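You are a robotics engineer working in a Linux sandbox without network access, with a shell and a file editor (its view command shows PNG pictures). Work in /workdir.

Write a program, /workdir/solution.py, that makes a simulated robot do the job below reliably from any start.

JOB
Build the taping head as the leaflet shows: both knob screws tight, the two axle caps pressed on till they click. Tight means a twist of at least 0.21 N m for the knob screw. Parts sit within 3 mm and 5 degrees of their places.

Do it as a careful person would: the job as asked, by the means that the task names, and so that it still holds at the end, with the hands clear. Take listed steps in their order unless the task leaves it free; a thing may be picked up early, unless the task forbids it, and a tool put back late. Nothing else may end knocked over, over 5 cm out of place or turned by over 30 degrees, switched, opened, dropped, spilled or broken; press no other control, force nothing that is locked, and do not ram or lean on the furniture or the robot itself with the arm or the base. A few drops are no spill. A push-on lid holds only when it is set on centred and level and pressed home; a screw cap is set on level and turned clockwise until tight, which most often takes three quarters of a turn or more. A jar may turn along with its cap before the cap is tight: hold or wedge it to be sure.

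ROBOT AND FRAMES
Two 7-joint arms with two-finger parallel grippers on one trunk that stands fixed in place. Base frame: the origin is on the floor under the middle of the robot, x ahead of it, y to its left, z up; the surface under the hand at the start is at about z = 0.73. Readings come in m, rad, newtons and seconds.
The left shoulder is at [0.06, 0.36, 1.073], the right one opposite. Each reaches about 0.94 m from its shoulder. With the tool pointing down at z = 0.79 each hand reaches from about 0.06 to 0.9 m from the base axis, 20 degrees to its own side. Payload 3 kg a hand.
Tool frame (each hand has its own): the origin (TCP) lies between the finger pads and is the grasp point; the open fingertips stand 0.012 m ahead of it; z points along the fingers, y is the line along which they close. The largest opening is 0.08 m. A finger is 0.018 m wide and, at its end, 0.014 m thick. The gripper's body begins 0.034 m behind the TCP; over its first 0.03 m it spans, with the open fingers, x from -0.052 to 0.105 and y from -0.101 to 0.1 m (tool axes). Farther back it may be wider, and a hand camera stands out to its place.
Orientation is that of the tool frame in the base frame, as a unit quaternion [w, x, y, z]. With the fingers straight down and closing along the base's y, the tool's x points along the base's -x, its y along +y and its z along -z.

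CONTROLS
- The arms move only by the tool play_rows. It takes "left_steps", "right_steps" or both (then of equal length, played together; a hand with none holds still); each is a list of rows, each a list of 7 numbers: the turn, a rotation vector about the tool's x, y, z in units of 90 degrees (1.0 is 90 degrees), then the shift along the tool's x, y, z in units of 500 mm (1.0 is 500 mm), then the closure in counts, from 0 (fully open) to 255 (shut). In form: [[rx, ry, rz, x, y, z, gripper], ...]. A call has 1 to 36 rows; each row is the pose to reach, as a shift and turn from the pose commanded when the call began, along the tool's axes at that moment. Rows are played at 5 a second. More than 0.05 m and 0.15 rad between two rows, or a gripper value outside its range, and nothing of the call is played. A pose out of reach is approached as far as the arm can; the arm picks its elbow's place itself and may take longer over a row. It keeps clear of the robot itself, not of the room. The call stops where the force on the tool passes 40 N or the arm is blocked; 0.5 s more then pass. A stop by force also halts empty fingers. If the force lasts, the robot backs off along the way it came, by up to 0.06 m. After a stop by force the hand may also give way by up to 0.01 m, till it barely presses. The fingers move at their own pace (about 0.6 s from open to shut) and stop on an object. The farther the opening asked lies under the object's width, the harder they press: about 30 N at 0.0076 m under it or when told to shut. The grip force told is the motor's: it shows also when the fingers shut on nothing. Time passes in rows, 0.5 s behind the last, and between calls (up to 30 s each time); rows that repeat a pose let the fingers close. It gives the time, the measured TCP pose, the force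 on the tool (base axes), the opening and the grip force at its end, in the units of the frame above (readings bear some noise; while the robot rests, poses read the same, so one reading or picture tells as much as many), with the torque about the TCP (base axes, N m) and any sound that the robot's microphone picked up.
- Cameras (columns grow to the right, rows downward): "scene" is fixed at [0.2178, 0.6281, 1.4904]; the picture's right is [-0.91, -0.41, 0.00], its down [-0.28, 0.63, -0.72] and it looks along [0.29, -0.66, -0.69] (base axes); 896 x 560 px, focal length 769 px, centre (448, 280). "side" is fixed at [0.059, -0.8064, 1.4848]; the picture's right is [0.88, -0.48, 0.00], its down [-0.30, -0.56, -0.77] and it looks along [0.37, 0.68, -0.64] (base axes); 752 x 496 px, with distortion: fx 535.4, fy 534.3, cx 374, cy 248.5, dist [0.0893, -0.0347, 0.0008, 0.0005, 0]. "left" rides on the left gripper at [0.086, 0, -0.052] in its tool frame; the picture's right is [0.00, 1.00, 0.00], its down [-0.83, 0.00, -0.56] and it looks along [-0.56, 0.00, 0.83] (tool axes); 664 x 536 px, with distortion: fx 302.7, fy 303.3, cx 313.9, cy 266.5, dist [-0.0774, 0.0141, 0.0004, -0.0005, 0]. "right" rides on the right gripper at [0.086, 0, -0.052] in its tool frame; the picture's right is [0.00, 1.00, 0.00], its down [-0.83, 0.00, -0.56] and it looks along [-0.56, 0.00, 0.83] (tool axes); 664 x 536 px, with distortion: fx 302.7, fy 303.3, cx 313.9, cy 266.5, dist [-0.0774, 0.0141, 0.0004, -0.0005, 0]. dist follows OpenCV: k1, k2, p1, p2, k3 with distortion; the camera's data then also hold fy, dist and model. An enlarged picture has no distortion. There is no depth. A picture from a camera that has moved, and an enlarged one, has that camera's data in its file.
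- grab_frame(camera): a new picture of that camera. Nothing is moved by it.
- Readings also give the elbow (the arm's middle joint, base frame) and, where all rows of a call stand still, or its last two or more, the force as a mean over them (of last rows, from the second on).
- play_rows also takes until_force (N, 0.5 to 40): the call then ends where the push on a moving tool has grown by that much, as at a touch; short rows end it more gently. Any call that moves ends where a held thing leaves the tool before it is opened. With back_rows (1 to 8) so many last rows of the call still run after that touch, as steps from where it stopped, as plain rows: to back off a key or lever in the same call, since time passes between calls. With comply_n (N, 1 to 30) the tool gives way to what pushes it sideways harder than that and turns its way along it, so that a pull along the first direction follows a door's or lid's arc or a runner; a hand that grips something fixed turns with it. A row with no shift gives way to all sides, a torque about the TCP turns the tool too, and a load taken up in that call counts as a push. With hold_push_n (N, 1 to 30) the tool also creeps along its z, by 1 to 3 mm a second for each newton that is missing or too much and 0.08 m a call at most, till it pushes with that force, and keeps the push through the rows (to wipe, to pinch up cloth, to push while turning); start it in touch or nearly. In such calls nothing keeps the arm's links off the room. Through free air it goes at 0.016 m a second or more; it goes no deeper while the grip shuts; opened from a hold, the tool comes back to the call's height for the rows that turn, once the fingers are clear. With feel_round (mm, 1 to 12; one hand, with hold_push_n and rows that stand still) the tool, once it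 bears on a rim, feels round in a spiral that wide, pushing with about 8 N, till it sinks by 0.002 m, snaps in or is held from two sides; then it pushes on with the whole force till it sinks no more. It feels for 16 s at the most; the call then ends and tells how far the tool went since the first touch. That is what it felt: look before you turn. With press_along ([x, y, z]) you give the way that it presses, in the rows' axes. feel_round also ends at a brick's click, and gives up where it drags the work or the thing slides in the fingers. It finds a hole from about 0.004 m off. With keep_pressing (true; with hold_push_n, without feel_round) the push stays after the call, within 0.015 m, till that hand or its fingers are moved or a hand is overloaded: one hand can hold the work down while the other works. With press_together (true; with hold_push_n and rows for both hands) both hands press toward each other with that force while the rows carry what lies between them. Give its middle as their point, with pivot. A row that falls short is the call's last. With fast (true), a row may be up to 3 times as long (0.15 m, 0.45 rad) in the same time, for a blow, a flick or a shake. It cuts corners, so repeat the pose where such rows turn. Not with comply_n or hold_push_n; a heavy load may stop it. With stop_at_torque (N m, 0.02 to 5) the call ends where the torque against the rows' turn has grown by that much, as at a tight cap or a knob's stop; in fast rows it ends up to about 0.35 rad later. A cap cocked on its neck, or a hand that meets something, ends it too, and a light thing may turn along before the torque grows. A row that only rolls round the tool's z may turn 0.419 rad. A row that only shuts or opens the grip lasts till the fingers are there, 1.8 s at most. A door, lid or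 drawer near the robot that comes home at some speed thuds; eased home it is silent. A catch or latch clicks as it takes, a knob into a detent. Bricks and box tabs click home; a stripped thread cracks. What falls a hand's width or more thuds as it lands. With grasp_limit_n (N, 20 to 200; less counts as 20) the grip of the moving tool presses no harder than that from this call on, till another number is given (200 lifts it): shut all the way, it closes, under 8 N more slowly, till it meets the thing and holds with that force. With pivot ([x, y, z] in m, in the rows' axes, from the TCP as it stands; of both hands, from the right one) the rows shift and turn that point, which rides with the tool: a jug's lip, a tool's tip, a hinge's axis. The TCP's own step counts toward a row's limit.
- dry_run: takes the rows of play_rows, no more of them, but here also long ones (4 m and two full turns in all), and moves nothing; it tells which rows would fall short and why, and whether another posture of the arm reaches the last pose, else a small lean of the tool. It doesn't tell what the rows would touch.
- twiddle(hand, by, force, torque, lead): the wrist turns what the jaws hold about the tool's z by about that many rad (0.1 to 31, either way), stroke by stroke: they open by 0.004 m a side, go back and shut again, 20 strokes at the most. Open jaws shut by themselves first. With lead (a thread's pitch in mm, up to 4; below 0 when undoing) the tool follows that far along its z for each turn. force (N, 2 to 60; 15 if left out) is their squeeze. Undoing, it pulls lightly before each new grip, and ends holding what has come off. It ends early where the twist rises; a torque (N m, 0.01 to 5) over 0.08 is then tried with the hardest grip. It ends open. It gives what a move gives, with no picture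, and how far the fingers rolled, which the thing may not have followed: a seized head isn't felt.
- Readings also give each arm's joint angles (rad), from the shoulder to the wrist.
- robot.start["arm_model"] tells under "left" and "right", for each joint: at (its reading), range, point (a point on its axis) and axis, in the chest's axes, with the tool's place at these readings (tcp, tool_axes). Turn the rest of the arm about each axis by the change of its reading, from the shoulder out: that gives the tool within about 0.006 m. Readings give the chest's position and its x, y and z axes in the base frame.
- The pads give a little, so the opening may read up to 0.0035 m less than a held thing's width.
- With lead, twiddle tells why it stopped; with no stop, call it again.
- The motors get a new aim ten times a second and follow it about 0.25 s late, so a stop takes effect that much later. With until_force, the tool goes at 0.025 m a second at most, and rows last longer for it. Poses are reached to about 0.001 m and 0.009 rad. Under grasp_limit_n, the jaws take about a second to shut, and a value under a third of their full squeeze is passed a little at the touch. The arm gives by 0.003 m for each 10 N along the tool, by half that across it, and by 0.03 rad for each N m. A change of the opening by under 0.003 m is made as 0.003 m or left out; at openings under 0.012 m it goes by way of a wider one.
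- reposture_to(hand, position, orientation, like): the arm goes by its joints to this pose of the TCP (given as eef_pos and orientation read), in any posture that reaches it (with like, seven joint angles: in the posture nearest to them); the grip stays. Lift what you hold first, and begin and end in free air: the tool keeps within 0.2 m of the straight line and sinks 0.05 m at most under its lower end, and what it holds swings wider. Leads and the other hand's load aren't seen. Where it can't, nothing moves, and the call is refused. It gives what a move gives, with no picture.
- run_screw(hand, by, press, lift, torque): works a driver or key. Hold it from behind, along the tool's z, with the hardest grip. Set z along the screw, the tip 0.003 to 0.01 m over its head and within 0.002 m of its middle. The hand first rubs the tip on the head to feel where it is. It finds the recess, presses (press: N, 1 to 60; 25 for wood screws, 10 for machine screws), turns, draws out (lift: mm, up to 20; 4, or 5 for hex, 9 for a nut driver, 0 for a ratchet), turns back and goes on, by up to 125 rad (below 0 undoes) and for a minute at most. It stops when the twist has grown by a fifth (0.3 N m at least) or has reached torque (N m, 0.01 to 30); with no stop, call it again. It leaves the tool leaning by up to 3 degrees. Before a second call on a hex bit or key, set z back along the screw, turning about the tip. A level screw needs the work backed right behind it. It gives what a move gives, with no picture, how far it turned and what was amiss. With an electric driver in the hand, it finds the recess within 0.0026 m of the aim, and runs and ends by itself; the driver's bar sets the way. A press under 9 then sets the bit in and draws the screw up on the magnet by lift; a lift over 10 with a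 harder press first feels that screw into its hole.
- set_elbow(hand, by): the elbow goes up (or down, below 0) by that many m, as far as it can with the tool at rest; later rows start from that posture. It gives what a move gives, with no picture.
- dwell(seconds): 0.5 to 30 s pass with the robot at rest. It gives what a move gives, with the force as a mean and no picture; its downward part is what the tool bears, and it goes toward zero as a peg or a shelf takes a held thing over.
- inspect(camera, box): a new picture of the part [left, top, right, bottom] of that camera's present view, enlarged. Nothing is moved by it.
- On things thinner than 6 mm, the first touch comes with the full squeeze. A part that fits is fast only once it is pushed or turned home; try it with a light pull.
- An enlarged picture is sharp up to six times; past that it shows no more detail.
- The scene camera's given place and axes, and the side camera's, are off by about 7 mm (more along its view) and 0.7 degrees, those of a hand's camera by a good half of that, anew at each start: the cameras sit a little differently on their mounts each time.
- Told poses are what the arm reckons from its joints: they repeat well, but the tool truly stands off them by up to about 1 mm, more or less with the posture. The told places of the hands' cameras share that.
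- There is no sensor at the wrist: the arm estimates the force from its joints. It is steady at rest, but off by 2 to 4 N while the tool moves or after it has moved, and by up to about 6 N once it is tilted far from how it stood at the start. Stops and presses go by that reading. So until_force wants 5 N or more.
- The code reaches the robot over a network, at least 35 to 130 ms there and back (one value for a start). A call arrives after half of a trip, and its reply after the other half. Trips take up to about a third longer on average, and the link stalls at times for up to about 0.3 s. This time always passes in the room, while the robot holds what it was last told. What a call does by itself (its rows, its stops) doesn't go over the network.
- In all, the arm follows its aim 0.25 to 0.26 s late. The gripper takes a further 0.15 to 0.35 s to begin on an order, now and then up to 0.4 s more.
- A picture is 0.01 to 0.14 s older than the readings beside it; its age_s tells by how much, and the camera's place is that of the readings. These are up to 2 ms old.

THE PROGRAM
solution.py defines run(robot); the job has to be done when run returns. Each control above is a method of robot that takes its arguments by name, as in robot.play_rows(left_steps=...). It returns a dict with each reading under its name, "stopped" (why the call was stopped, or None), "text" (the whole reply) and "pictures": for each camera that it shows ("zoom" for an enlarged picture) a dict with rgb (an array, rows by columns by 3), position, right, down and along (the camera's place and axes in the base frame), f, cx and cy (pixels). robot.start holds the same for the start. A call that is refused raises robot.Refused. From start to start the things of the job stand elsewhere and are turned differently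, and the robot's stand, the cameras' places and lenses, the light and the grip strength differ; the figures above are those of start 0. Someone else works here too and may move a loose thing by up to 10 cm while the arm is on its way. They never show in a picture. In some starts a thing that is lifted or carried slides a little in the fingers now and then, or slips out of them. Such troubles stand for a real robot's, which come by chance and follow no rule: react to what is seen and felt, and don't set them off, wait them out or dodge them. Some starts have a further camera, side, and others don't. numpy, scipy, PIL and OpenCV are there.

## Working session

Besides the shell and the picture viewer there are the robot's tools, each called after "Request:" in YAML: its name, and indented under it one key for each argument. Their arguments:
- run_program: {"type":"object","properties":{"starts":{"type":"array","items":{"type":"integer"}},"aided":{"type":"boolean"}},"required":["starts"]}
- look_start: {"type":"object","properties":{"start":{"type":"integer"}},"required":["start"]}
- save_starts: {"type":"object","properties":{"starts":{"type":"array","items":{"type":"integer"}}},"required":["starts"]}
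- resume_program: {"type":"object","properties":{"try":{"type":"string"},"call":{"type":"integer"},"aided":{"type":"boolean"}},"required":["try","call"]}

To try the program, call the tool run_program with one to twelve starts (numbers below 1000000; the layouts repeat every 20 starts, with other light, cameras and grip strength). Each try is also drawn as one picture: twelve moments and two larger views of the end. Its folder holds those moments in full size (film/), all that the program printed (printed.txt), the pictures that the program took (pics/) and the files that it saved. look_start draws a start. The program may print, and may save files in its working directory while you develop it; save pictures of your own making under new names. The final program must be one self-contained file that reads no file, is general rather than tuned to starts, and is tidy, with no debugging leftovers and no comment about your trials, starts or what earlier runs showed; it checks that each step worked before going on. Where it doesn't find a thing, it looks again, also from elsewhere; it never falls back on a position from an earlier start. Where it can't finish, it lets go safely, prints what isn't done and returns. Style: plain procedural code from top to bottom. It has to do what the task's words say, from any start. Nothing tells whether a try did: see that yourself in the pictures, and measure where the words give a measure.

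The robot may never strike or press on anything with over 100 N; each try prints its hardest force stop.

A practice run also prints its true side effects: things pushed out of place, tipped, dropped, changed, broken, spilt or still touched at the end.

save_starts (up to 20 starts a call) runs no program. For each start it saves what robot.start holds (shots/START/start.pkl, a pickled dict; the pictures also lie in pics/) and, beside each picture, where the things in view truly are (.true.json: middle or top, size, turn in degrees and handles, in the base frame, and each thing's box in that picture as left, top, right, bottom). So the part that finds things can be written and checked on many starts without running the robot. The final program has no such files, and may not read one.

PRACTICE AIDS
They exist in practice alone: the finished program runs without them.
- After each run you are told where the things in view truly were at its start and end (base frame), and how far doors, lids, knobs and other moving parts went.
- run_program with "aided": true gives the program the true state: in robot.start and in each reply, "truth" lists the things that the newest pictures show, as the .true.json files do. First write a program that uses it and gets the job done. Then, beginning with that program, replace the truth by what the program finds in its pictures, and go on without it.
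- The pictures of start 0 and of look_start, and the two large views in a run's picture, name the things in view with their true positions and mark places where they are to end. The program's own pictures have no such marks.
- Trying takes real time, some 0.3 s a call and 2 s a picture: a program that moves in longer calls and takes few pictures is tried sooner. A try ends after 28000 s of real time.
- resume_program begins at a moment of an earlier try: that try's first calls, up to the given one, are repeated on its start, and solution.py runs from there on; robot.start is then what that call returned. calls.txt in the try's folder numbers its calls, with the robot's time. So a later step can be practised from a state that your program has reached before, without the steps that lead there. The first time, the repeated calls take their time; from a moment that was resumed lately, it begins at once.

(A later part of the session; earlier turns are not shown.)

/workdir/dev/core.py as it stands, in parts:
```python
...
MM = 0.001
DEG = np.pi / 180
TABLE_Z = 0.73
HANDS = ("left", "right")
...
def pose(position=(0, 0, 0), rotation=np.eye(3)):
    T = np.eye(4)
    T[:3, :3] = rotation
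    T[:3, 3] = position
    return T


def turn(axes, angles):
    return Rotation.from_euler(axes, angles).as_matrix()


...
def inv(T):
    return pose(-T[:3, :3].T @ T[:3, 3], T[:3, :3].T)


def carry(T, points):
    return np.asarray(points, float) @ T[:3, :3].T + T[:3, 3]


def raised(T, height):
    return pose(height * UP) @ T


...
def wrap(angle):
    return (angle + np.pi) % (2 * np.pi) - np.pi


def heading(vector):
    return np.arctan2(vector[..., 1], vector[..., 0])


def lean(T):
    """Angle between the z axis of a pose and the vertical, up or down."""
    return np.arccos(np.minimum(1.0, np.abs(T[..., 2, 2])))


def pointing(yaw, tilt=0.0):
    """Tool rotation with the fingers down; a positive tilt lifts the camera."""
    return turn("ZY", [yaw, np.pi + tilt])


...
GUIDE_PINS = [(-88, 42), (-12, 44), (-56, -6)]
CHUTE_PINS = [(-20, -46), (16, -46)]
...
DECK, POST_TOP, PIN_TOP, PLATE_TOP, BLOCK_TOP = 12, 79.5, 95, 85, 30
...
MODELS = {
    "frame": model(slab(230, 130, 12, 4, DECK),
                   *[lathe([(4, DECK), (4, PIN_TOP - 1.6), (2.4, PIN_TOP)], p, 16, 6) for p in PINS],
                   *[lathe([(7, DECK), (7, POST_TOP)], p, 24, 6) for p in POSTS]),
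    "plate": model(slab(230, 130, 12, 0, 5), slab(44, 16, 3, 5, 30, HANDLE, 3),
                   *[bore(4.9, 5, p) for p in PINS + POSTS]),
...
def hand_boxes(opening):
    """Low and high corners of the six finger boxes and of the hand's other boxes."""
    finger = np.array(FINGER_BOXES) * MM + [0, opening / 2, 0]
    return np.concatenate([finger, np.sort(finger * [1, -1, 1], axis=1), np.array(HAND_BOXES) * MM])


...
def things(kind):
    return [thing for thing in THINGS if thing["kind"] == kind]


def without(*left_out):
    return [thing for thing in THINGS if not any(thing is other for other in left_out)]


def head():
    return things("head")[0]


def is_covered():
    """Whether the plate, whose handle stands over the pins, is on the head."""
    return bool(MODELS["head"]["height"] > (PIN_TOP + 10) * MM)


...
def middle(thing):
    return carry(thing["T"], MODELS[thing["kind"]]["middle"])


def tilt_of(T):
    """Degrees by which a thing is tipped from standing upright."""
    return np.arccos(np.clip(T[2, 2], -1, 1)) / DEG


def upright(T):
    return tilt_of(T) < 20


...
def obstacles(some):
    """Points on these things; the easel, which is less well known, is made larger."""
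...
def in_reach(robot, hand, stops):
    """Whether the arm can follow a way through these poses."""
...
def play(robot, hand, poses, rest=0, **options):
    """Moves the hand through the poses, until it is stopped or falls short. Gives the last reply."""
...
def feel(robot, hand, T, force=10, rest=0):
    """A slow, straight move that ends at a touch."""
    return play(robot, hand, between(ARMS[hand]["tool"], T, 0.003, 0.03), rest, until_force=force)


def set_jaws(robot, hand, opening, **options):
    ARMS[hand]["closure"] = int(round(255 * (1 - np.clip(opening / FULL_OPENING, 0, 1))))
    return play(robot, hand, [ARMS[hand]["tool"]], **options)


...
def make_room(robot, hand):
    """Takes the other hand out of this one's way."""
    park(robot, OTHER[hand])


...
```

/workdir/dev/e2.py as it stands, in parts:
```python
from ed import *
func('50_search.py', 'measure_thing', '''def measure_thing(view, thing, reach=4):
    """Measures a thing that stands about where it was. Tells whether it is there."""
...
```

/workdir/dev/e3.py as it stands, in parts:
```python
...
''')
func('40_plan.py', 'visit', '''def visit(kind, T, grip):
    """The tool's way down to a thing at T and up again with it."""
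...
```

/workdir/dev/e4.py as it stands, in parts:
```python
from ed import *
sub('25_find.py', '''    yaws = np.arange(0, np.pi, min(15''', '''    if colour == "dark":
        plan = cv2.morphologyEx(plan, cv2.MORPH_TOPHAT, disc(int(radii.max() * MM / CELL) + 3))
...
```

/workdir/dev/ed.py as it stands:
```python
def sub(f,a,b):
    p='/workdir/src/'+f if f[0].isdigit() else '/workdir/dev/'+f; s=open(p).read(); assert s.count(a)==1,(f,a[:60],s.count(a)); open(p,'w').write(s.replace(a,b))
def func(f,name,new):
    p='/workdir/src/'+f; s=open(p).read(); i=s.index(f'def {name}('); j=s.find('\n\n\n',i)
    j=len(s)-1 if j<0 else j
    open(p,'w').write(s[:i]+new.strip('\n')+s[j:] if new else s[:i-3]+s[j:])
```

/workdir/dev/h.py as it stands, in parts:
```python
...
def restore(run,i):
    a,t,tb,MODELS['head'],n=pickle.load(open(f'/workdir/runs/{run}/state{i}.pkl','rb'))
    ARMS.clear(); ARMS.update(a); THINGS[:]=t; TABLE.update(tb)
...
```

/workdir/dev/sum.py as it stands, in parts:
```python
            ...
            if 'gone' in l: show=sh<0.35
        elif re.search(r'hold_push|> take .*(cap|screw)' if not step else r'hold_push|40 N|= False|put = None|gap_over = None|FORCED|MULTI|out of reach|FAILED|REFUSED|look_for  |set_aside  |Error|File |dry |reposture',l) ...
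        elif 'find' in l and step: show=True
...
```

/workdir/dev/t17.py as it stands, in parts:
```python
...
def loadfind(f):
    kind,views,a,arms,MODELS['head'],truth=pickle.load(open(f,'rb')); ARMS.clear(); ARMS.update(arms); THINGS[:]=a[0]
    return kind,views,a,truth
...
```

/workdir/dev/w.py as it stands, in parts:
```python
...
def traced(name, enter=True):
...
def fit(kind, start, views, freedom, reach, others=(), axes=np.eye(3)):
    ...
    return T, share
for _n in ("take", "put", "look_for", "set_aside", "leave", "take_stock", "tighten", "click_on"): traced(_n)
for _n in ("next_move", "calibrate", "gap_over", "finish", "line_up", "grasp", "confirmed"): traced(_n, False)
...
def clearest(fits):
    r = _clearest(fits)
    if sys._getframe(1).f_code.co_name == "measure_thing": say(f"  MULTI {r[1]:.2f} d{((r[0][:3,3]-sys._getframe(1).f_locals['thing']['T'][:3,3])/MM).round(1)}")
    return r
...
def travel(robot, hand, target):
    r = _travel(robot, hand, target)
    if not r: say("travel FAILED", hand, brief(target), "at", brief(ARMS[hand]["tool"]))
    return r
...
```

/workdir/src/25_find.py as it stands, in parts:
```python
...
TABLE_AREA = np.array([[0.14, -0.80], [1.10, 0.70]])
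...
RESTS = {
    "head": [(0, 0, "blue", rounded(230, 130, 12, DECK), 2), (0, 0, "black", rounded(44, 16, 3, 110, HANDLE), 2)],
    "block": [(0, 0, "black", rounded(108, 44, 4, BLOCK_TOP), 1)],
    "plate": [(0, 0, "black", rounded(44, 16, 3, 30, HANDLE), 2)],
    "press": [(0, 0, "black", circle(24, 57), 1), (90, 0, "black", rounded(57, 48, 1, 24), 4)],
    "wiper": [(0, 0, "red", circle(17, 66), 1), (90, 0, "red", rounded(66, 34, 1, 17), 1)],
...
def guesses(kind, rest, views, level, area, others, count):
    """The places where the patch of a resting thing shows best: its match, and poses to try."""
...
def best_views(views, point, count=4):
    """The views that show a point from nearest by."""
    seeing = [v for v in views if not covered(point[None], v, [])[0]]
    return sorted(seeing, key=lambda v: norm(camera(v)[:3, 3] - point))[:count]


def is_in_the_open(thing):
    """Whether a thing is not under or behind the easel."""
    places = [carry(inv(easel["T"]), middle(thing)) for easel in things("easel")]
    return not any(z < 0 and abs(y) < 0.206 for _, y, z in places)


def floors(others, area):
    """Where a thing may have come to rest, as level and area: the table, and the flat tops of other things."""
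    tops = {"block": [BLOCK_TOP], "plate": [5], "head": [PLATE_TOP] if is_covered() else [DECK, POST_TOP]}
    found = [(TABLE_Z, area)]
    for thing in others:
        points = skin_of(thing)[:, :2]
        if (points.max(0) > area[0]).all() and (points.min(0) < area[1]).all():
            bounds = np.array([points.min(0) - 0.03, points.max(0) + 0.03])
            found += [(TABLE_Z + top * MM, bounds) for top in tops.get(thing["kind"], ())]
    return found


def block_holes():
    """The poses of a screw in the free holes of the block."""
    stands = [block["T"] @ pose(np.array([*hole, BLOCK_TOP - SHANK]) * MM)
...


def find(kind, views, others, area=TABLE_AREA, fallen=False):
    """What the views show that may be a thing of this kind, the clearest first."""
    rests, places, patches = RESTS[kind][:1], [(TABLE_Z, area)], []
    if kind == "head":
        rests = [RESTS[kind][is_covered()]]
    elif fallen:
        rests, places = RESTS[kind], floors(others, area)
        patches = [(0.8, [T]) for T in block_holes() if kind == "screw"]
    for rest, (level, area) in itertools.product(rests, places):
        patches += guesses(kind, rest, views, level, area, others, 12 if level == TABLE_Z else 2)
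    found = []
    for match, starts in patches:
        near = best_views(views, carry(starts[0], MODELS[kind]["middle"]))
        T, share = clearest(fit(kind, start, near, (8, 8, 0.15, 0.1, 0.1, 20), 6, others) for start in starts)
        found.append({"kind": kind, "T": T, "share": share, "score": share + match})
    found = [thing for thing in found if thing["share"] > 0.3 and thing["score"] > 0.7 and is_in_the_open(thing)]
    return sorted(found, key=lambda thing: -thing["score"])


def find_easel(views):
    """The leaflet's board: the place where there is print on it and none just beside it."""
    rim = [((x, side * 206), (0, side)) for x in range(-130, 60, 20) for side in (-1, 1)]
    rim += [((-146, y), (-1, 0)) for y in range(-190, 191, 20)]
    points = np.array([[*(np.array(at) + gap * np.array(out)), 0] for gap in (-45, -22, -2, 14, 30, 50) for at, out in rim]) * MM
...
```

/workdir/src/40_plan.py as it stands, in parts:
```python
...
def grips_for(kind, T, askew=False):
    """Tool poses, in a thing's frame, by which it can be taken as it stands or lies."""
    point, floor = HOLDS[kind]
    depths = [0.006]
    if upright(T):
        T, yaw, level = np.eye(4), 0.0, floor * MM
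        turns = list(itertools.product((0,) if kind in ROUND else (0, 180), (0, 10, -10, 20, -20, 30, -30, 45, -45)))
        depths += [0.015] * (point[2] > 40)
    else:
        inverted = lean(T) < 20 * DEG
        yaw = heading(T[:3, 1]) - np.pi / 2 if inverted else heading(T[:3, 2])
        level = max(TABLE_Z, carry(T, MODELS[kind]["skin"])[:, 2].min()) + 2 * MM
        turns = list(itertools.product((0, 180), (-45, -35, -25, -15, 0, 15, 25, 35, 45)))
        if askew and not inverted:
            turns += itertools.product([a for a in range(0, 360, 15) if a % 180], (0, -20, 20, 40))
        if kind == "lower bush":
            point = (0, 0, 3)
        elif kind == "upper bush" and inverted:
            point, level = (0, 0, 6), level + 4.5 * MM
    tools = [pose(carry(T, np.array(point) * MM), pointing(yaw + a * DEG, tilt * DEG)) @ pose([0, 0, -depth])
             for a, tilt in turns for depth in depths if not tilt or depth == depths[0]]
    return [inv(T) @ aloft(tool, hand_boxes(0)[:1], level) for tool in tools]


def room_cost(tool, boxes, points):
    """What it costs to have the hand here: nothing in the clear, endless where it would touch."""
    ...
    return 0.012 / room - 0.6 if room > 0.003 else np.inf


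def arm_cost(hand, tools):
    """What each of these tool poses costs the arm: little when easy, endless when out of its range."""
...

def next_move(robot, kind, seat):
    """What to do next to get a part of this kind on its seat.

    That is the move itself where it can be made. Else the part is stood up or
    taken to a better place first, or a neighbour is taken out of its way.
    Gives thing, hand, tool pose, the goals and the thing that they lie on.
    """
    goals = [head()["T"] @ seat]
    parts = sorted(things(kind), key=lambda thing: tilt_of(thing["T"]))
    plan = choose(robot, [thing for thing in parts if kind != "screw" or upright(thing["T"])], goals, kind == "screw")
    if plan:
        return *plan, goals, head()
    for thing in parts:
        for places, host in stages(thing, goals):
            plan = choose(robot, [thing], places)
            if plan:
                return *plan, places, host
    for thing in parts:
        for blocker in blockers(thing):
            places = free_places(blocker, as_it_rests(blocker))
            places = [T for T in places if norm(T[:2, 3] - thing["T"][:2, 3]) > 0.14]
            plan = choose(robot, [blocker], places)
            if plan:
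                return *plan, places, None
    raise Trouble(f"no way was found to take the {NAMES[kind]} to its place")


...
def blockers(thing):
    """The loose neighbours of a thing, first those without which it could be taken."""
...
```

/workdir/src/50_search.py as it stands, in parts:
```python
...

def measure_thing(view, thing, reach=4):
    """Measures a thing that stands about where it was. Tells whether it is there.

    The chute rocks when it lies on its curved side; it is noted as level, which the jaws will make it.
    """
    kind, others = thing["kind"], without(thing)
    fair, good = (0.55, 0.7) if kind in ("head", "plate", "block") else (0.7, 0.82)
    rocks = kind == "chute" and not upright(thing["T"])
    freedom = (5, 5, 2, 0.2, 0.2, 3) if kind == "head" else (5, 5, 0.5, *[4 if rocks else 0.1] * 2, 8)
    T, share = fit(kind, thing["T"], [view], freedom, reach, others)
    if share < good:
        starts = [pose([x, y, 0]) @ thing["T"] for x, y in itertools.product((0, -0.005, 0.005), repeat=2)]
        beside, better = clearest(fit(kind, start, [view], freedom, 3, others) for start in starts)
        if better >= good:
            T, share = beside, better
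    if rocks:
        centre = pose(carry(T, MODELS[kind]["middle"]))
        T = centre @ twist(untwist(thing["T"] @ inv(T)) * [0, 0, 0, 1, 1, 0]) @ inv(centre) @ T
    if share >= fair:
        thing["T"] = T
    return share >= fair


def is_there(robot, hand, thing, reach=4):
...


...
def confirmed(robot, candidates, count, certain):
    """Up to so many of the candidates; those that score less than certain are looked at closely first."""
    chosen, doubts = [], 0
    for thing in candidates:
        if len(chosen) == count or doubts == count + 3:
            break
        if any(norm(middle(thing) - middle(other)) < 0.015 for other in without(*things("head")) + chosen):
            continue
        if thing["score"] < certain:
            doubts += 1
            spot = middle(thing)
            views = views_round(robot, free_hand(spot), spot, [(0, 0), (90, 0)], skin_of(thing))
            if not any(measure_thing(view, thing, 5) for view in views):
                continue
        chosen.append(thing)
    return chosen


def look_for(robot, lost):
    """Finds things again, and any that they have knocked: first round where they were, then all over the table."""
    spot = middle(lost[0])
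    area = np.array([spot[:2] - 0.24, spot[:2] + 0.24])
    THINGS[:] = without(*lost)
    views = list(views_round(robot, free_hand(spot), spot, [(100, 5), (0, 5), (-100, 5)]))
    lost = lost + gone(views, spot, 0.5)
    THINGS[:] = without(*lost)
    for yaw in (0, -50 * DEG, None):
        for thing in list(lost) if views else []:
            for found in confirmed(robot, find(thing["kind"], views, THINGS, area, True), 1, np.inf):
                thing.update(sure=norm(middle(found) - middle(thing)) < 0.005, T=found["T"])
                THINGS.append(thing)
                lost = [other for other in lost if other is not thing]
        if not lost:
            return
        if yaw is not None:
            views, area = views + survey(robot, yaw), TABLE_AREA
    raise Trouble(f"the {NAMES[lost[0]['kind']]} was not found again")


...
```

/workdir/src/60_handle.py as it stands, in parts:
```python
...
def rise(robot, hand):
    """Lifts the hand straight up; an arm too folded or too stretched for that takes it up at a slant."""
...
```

```bash
cd /workdir/dev && python - <<'E'
from ed import *
sub('25_find.py','else [DECK, POST_TOP]}','else [DECK, POST_TOP, PIN_TOP]}')
func('25_find.py','find','''def find(kind, views, others, area=TABLE_AREA, fallen=False):
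    """What the views show that may be a thing of this kind, the clearest first.

    A fallen thing may rest in any way, on something else too, or lean.
    """
    rests, places, patches = RESTS[kind][:1], [(TABLE_Z, area)], []
    manners = [((8, 8, 0.15, 0.1, 0.1, 20), 6, 0)]
    if kind == "head":
        rests = [RESTS[kind][is_covered()]]
    elif fallen:
        rests, places = RESTS[kind], floors(others, area)
        patches = [(0.8, [T]) for T in block_holes() if kind == "screw"]
        manners.append(((10, 10, 10, 20, 20, 20), 10, 0.2))
    for rest, (level, area) in itertools.product(rests, places):
        patches += guesses(kind, rest, views, level, area, others, 12 if level == TABLE_Z else 2)
    found = []
    for (match, starts), (freedom, reach, handicap) in itertools.product(patches, manners):
        near = best_views(views, carry(starts[0], MODELS[kind]["middle"]))
        T, share = clearest(fit(kind, start, near, freedom, reach, others) for start in starts)
        found.append({"kind": kind, "T": T, "share": share, "score": share + match - handicap})
    found = [thing for thing in found if thing["share"] > 0.3 and thing["score"] > 0.7 and is_in_the_open(thing)]
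    return sorted(found, key=lambda thing: -thing["score"])
''')
func('50_search.py','measure_thing','''def measure_thing(view, thing, reach=4):
    """Measures a thing that stands or lies about where it was. Tells whether it is there."""
    kind, others = thing["kind"], without(thing)
    fair, good = (0.55, 0.7) if kind in ("head", "plate", "block") else (0.7, 0.82)
    rocking = 4 if lean(thing["T"]) > 2 * DEG else 0.1
    freedom = (5, 5, 2, 0.2, 0.2, 3) if kind == "head" else (5, 5, 0.5, rocking, rocking, 8)
    T, share = fit(kind, thing["T"], [view], freedom, reach, others)
    if share < good:
        starts = [pose([x, y, 0]) @ thing["T"] for x, y in itertools.product((0, -0.005, 0.005), repeat=2)]
        beside, better = clearest(fit(kind, start, [view], freedom, 3, others) for start in starts)
        if better >= good:
            T, share = beside, better
    if share >= fair:
        thing["T"] = T
    return share >= fair
''')
sub('50_search.py','doubts == count + 3','doubts == count + 5')
sub('50_search.py','''    for yaw in (0, -50 * DEG, None):
''','''    for yaw in (0, -50 * DEG, 40 * DEG, None):
''')
sub('50_search.py','''        if yaw is not None:
            views, area''','''        if yaw and tip_frame(robot):
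            views = []
        if yaw is not None:
            views, area''')
sub('40_plan.py','''    depths = [0.006]
    if upright(T):
''','''    depths, rocked = [0.006], np.eye(3)
    if upright(T):
''')
sub('40_plan.py','''        if kind == "lower bush":
            point = (0, 0, 3)
''','''        if kind == "chute" and not inverted:
            rocked = Rotation.from_rotvec(-wrap(4 * heading(T[2])) / 4 * T[:3, 2]).as_matrix()
        elif kind == "lower bush":
            point = (0, 0, 3)
''')
sub('40_plan.py','''pose(carry(T, np.array(point) * MM), pointing(yaw + a * DEG, tilt * DEG)) @ pose([0, 0, -depth])
''','''pose(carry(T, np.array(point) * MM), rocked @ pointing(yaw + a * DEG, tilt * DEG)) @ pose([0, 0, -depth])
''')
sub('40_plan.py','''    for thing in parts:
        for blocker in blockers(thing):''','''    strays = [thing for thing in parts if is_on_frame(thing)]
    if strays and tip_frame(robot):
        look_for(robot, strays)
        return next_move(robot, kind, seat)
    for thing in parts:
        for blocker in blockers(thing):''')
sub('40_plan.py','''    taken to a better place first, or a neighbour is taken out of its way.
''','''    taken to a better place first, or freed from the pins or from a neighbour.
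''')
sub('40_plan.py','''def next_move(''','''def is_on_frame(thing):
    return (np.abs(carry(inv(head()["T"]), middle(thing))[:2]) < [0.125, 0.075]).all()


def next_move(''')
s=open('/workdir/src/60_handle.py').read()
s+='''

def tip_frame(robot):
    """Tips the frame by a pin, to each side in turn, so that a part that has fallen in slides off the deck.

    Tells whether that could be tried.
    """
    if not things("head") or is_covered() or any(map(holds, HANDS)) or head().get("tips") == 6:
        return False
    head()["tips"] = head().get("tips", 0) + 1
    pin, side = (CHUTE_PINS[1], 1) if head()["tips"] % 2 else (GUIDE_PINS[1], -1)
    edge = head()["T"] @ pose([0, side * 0.063, 0.002])
    arc = np.array([edge @ pose(rotation=turn("x", -side * a * DEG)) @ inv(edge) for a in range(0, 28, 3)])
    ways = [arc @ head()["T"] @ pose(np.array([*pin, PIN_TOP - 2]) * MM, pointing(yaw * DEG)) for yaw in (90, -90)]
    points = obstacles(without(head()))
    ways = [way for way in ways if all(room_cost(tool, hand_boxes(0.02), points) < np.inf for tool in way)]
    for hand, way in sorted(itertools.product(HANDS, ways), key=lambda choice: arm_cost(*choice).max()):
        make_room(robot, hand)
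        set_jaws(robot, hand, 0.02)
        if in_reach(robot, hand, [raised(way[0], 0.05), way[0], way[-1]]) and travel(robot, hand, raised(way[0], 0.05)):
            if not feel(robot, hand, way[0], rest=1)["stopped"]:
                set_jaws(robot, hand, 0)
                play(robot, hand, list(way), rest=6)
                play(robot, hand, list(way[::-1]), rest=2)
                set_jaws(robot, hand, 0.02)
            rise(robot, hand)
            if not is_there(robot, hand, head(), 8):
                look_for(robot, [head()])
            break
    return True
'''
open('/workdir/src/60_handle.py','w').write(s)
sub('w.py','''"tighten", "click_on"): traced(_n)''','''"tighten", "click_on", "tip_frame"): traced(_n)''')
sub('sum.py','look_for  |','look_for  |tip_frame  |')
E
python build.py; cat > t27.py <<'E'
from t17 import *
for f in sys.argv[1:]:
    kind,views,a,truth=loadfind(f'/workdir/runs/{f}.pkl'); t0=time.time()
    print(f,kind,[(t['centre'],t['tilt']) for t in truth if kind.split()[-1] in t['name']])
    r=find(kind,views,*a)
    print('   ',[f"{middle(t).round(3)} t{tilt_of(t['T']):.0f}:{t['share']:.2f}/{t['score']:.2f}" for t in r[:4]],round(time.time()-t0))
E
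ls ../runs/023_start104/find* ../runs/023_start106/find*; python t27.py 023_start104/find4{3,4,5,6,7,8,9}* 2>/dev/null; python - <<'E'
from h import *
restore('022_start84',99); th=things('chute')[0]; T=th['T']@pose(rotation=turn('z',5.5*DEG))
for g in grips_for('chute',T)[:5]: print(g[:3,1].round(3), (T@g)[:3,1].round(3))
E
```

```text
../runs/023_start104/find137.pkl
../runs/023_start104/find164.pkl
../runs/023_start104/find167.pkl
../runs/023_start104/find194.pkl
../runs/023_start104/find197.pkl
../runs/023_start104/find475.pkl
../runs/023_start104/find586.pkl
../runs/023_start104/find620.pkl
../runs/023_start104/find648.pkl
../runs/023_start104/find82.pkl
../runs/023_start106/find196.pkl
../runs/023_start106/find246.pkl
../runs/023_start106/find298.pkl
[-1. -0.  0.] [-0.984 -0.148  0.097]
[-1. -0.  0.] [-0.984 -0.148  0.097]
[-1. -0. -0.] [-0.984 -0.148  0.097]
[-1. -0.  0.] [-0.984 -0.148  0.097]
[-1. -0.  0.] [-0.984 -0.148  0.097]
```

```bash
cd /workdir/dev && python t27.py 023_start104/find475 023_start104/find586 023_start104/find620 023_start106/find196; cd ..; N=60 python dev/sum.py 023_start104 | cut -c1-190 | grep -v MULTI | tail -32
```

```text
023_start104/find475 guide [([0.476, 0.014, 0.742], 90), ([0.531, -0.126, 0.776], 0), ([0.54, -0.05, 0.776], 0)]
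    ['[0.476 0.014 0.742] t90:0.81/1.47', '[0.476 0.014 0.743] t90:0.82/1.28', '[0.476 0.014 0.743] t90:0.82/1.04', '[0.509 0.124 0.763] t0:0.45/0.94'] 4
023_start104/find586 screw [([0.383, -0.165, 0.74], 65), ([0.673, -0.372, 0.74], 65)]
    ['[ 0.382 -0.165  0.74 ] t65:0.69/1.36', '[ 0.384 -0.164  0.744] t90:0.58/1.20', '[ 0.556 -0.417  0.756] t29:0.59/1.19', '[ 0.382 -0.165  0.741] t64:0.70/1.16'] 6
023_start104/find620 chute [([0.587, -0.049, 0.759], 90)]
    ['[ 0.587 -0.049  0.759] t90:0.93/1.52', '[ 0.587 -0.05   0.753] t90:0.66/1.44', '[ 0.587 -0.051  0.758] t90:0.71/1.30', '[ 0.586 -0.05   0.752] t90:0.45/1.23'] 7
023_start106/find196 upper bush [([0.418, -0.093, 0.752], 0), ([0.376, 0.081, 0.745], 29)]
    ['[0.376 0.082 0.745] t152:0.74/1.26', '[0.376 0.076 0.733] t28:0.66/1.17', '[0.375 0.082 0.741] t62:0.50/1.15', '[0.377 0.076 0.753] t62:0.48/1.14'] 4
  1 press | [252 405s] < put = None cpu0.4
  1 press | [252 405s] > set_aside left
  1 press | [252 405s] < put = None cpu0.0
  1 press | [286 451s] play_rows {'until_force': 10} | left hand out of reach, approached as far as the arm can: row 21 (row 21: joint 6 at its end (1 is at the shoulder); short by 0.004 m a
  1 press | [287 452s] play_rows {'until_force': 12} | left hand out of reach, approached as far as the arm can: row 3 (row 3: joint 6 at its end (1 is at the shoulder); short by 0.004 m and
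  1 press | [288 465s] play_rows hold_push | left hand out of reach, approached as far as the arm can: row 2, 3, 4, 5, 6, 7, 8, 9, 10 (row 2: joint 6 at its end (1 is at the shoulder); short
  1 press | [289 477s] play_rows hold_push | left hand out of reach, approached as far as the arm can: row 1, 2, 3, 4, 5, 6, 7, 8, 9, 10 (row 1: joint 6 at its end (1 is at the shoulder); sh
  1 press | [291 481s] dry left left hand would fall short: row 2 (row 2: joint 6 at its end (1 is at the shoulder); short by 0.027 m and 0.0 rad; another posture of the arm reaches the last
  1 press | [291 481s] < put = None cpu0.4
  1 press | [291 481s] > set_aside left
  1 press | [291 481s] < put = None cpu0.0
  1 press | [319 517s] fit grip press share 0.99 n122 d[-2.1 0.3 0.6] r[-0.1 -0.1 0.1] TRUE d[-0.1 0.1 -0.1] tilt 0 vs 0.5
  1 press | [325 525s] play_rows {'until_force': 10} | left hand out of reach, approached as far as the arm can: row 18 (row 18: joint 6 at its end (1 is at the shoulder); short by 0.003 m a
  1 press | [326 526s] play_rows {'until_force': 12} | left hand out of reach, approached as far as the arm can: row 3 (row 3: joint 6 at its end (1 is at the shoulder); short by 0.005 m and
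  1 press | [327 539s] play_rows hold_push | left hand out of reach, approached as far as the arm can: row 2, 3, 4, 5, 6, 7, 8, 9, 10 (row 2: joint 6 at its end (1 is at the shoulder); short
  1 press | [328 552s] play_rows hold_push | left hand out of reach, approached as far as the arm can: row 1, 2, 3, 4, 5, 6, 7, 8, 9, 10 (row 1: joint 6 at its end (1 is at the shoulder); sh
  1 press | [330 555s] dry left left hand would fall short: row 2 (row 2: joint 6 at its end (1 is at the shoulder); short by 0.03 m and 0.0 rad; another posture of the arm reaches the last 
  1 press | [330 555s] < put = None cpu0.5
  1 press | [330 555s] > set_aside left
  1 press | [330 555s] < put = None cpu0.0
  1 press | [364 602s] play_rows {'until_force': 10} | stopped in row 27 (left hand): force | F [-1.0, -1.3, -1.6] M [-0.14, -0.15, 0.01] gap 0.0467 z 0.8071
  5 guide | [464 727s] FORCED DROP guide
  5 guide | [466 730s] > look_for (guide@[ 0.551 -0.053 0.895])
  5 guide | [475 744s] find guide ['[0.476 0.014 0.742] 0.81/1.47 t90', '[0.509 0.124 0.763] 0.45/0.94 t0', '[ 0.597 -0.007 0.763] 0.55/0.89 t0', '[0.48 0.014 0.754] 0.43/0.85 t90', '[0.592 
  5 guide | [485 760s] fit measure_thing sleeve share 0.99 n143 d[-4.9 1.5 0.2] r[ 0. 0. -1.2]
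  7 chute | [574 893s] FORCED DROP chute
  7 chute | [576 895s] > look_for (chute@[ 0.577 -0.044 0.893])
  7 chute | [586 915s] find chute ['[ 0.587 -0.05 0.753] 0.66/1.44 t90', '[ 0.586 -0.05 0.752] 0.45/1.23 t90', '[ 0.58 -0.032 0.759] 0.31/0.82 t90']
  7 chute | [586 915s] find screw ['[ 0.382 -0.165 0.74 ] 0.69/1.36 t65', '[ 0.384 -0.164 0.744] 0.58/1.20 t90', '[ 0.37 -0.178 0.748] 0.32/0.96 t180']
  7 chute | [620 968s] find chute ['[ 0.587 -0.05 0.753] 0.63/1.35 t90', '[ 0.586 -0.05 0.752] 0.46/1.18 t90', '[ 0.58 -0.032 0.759] 0.33/0.80 t90']
  7 chute | [648 1014s] find chute ['[ 0.587 -0.05 0.753] 0.63/1.32 t90', '[ 0.586 -0.05 0.752] 0.46/1.15 t90', '[ 0.58 -0.032 0.759] 0.33/0.78 t90']
  ... 59
```

```bash
cd /workdir && wc -l src/* && ls && ls dev && ls runs 2>/dev/null | tail -30
```

```text
  286 src/10_base.py
  190 src/20_vision.py
  211 src/25_find.py
  207 src/30_motion.py
  257 src/40_plan.py
  180 src/50_search.py
  206 src/60_handle.py
  137 src/70_job.py
 1674 total
dev
pics
runs
shots
solution.py
src
start0
a.png
a.txt
b.png
b.txt
build.py
c.png
cal6.pkl
cal6b.pkl
cal_21.pkl
cal_22.pkl
cal_23.pkl
cal_24.pkl
cal_25.pkl
cal_26.pkl
cal_27.pkl
cal_28.pkl
cal_29.pkl
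cal_30.pkl
cal_31.pkl
cal_32.pkl
cal_33.pkl
cal_34.pkl
cal_35.pkl
cal_36.pkl
cal_37.pkl
cal_38.pkl
cal_39.pkl
cal_40.pkl
camchk.py
core.py
e1.py
e2.py
e3.py
e4.py
e5.py
ed.py
g1.py
g2.py
g3.py
g4.py
g5.py
g6.py
h.py
leaf.png
leaf_s.png
lg.sh
lib0.py
lp.py
m0.png
m1.png
m12.png
m16.png
m4.png
m8.png
mont.py
ov.py
reach.py
show.py
show2.py
solution_018.py
src_v0
stitch.py
sum.py
t1.py
t10.py
t11.py
t12.py
t13.py
t14.py
t15.py
t16.py
t17.py
t18.py
t2.py
t20.py
t21.py
t22.py
t23.py
t24.py
t25.py
t26.py
t27.py
t3.py
t4.py
t5.py
t6.py
t7.py
t8.py
t8p.py
t9.py
tab.py
tab.txt
things_21.pkl
things_22.pkl
things_23.pkl
things_24.pkl
things_25.pkl
things_26.pkl
things_27.pkl
things_28.pkl
things_29.pkl
things_30.pkl
things_31.pkl
things_32.pkl
things_33.pkl
things_34.pkl
things_35.pkl
things_36.pkl
things_37.pkl
things_38.pkl
things_39.pkl
things_40.pkl
truth.py
v.png
v2.png
vis0.py
w.py
x1.py
020_start66
020_start67
020_start68
020_start70
020_start72
020_start79
020_start80
021_start79
022_start82
022_start84
022_start85
022_start86
022_start87
022_start89
022_start93
022_start94
022_start99
023_start101
023_start102
023_start103
023_start104
023_start105
023_start106
023_start107
023_start108
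023_start109
023_start110
023_start111
023_start112
024_start108
```

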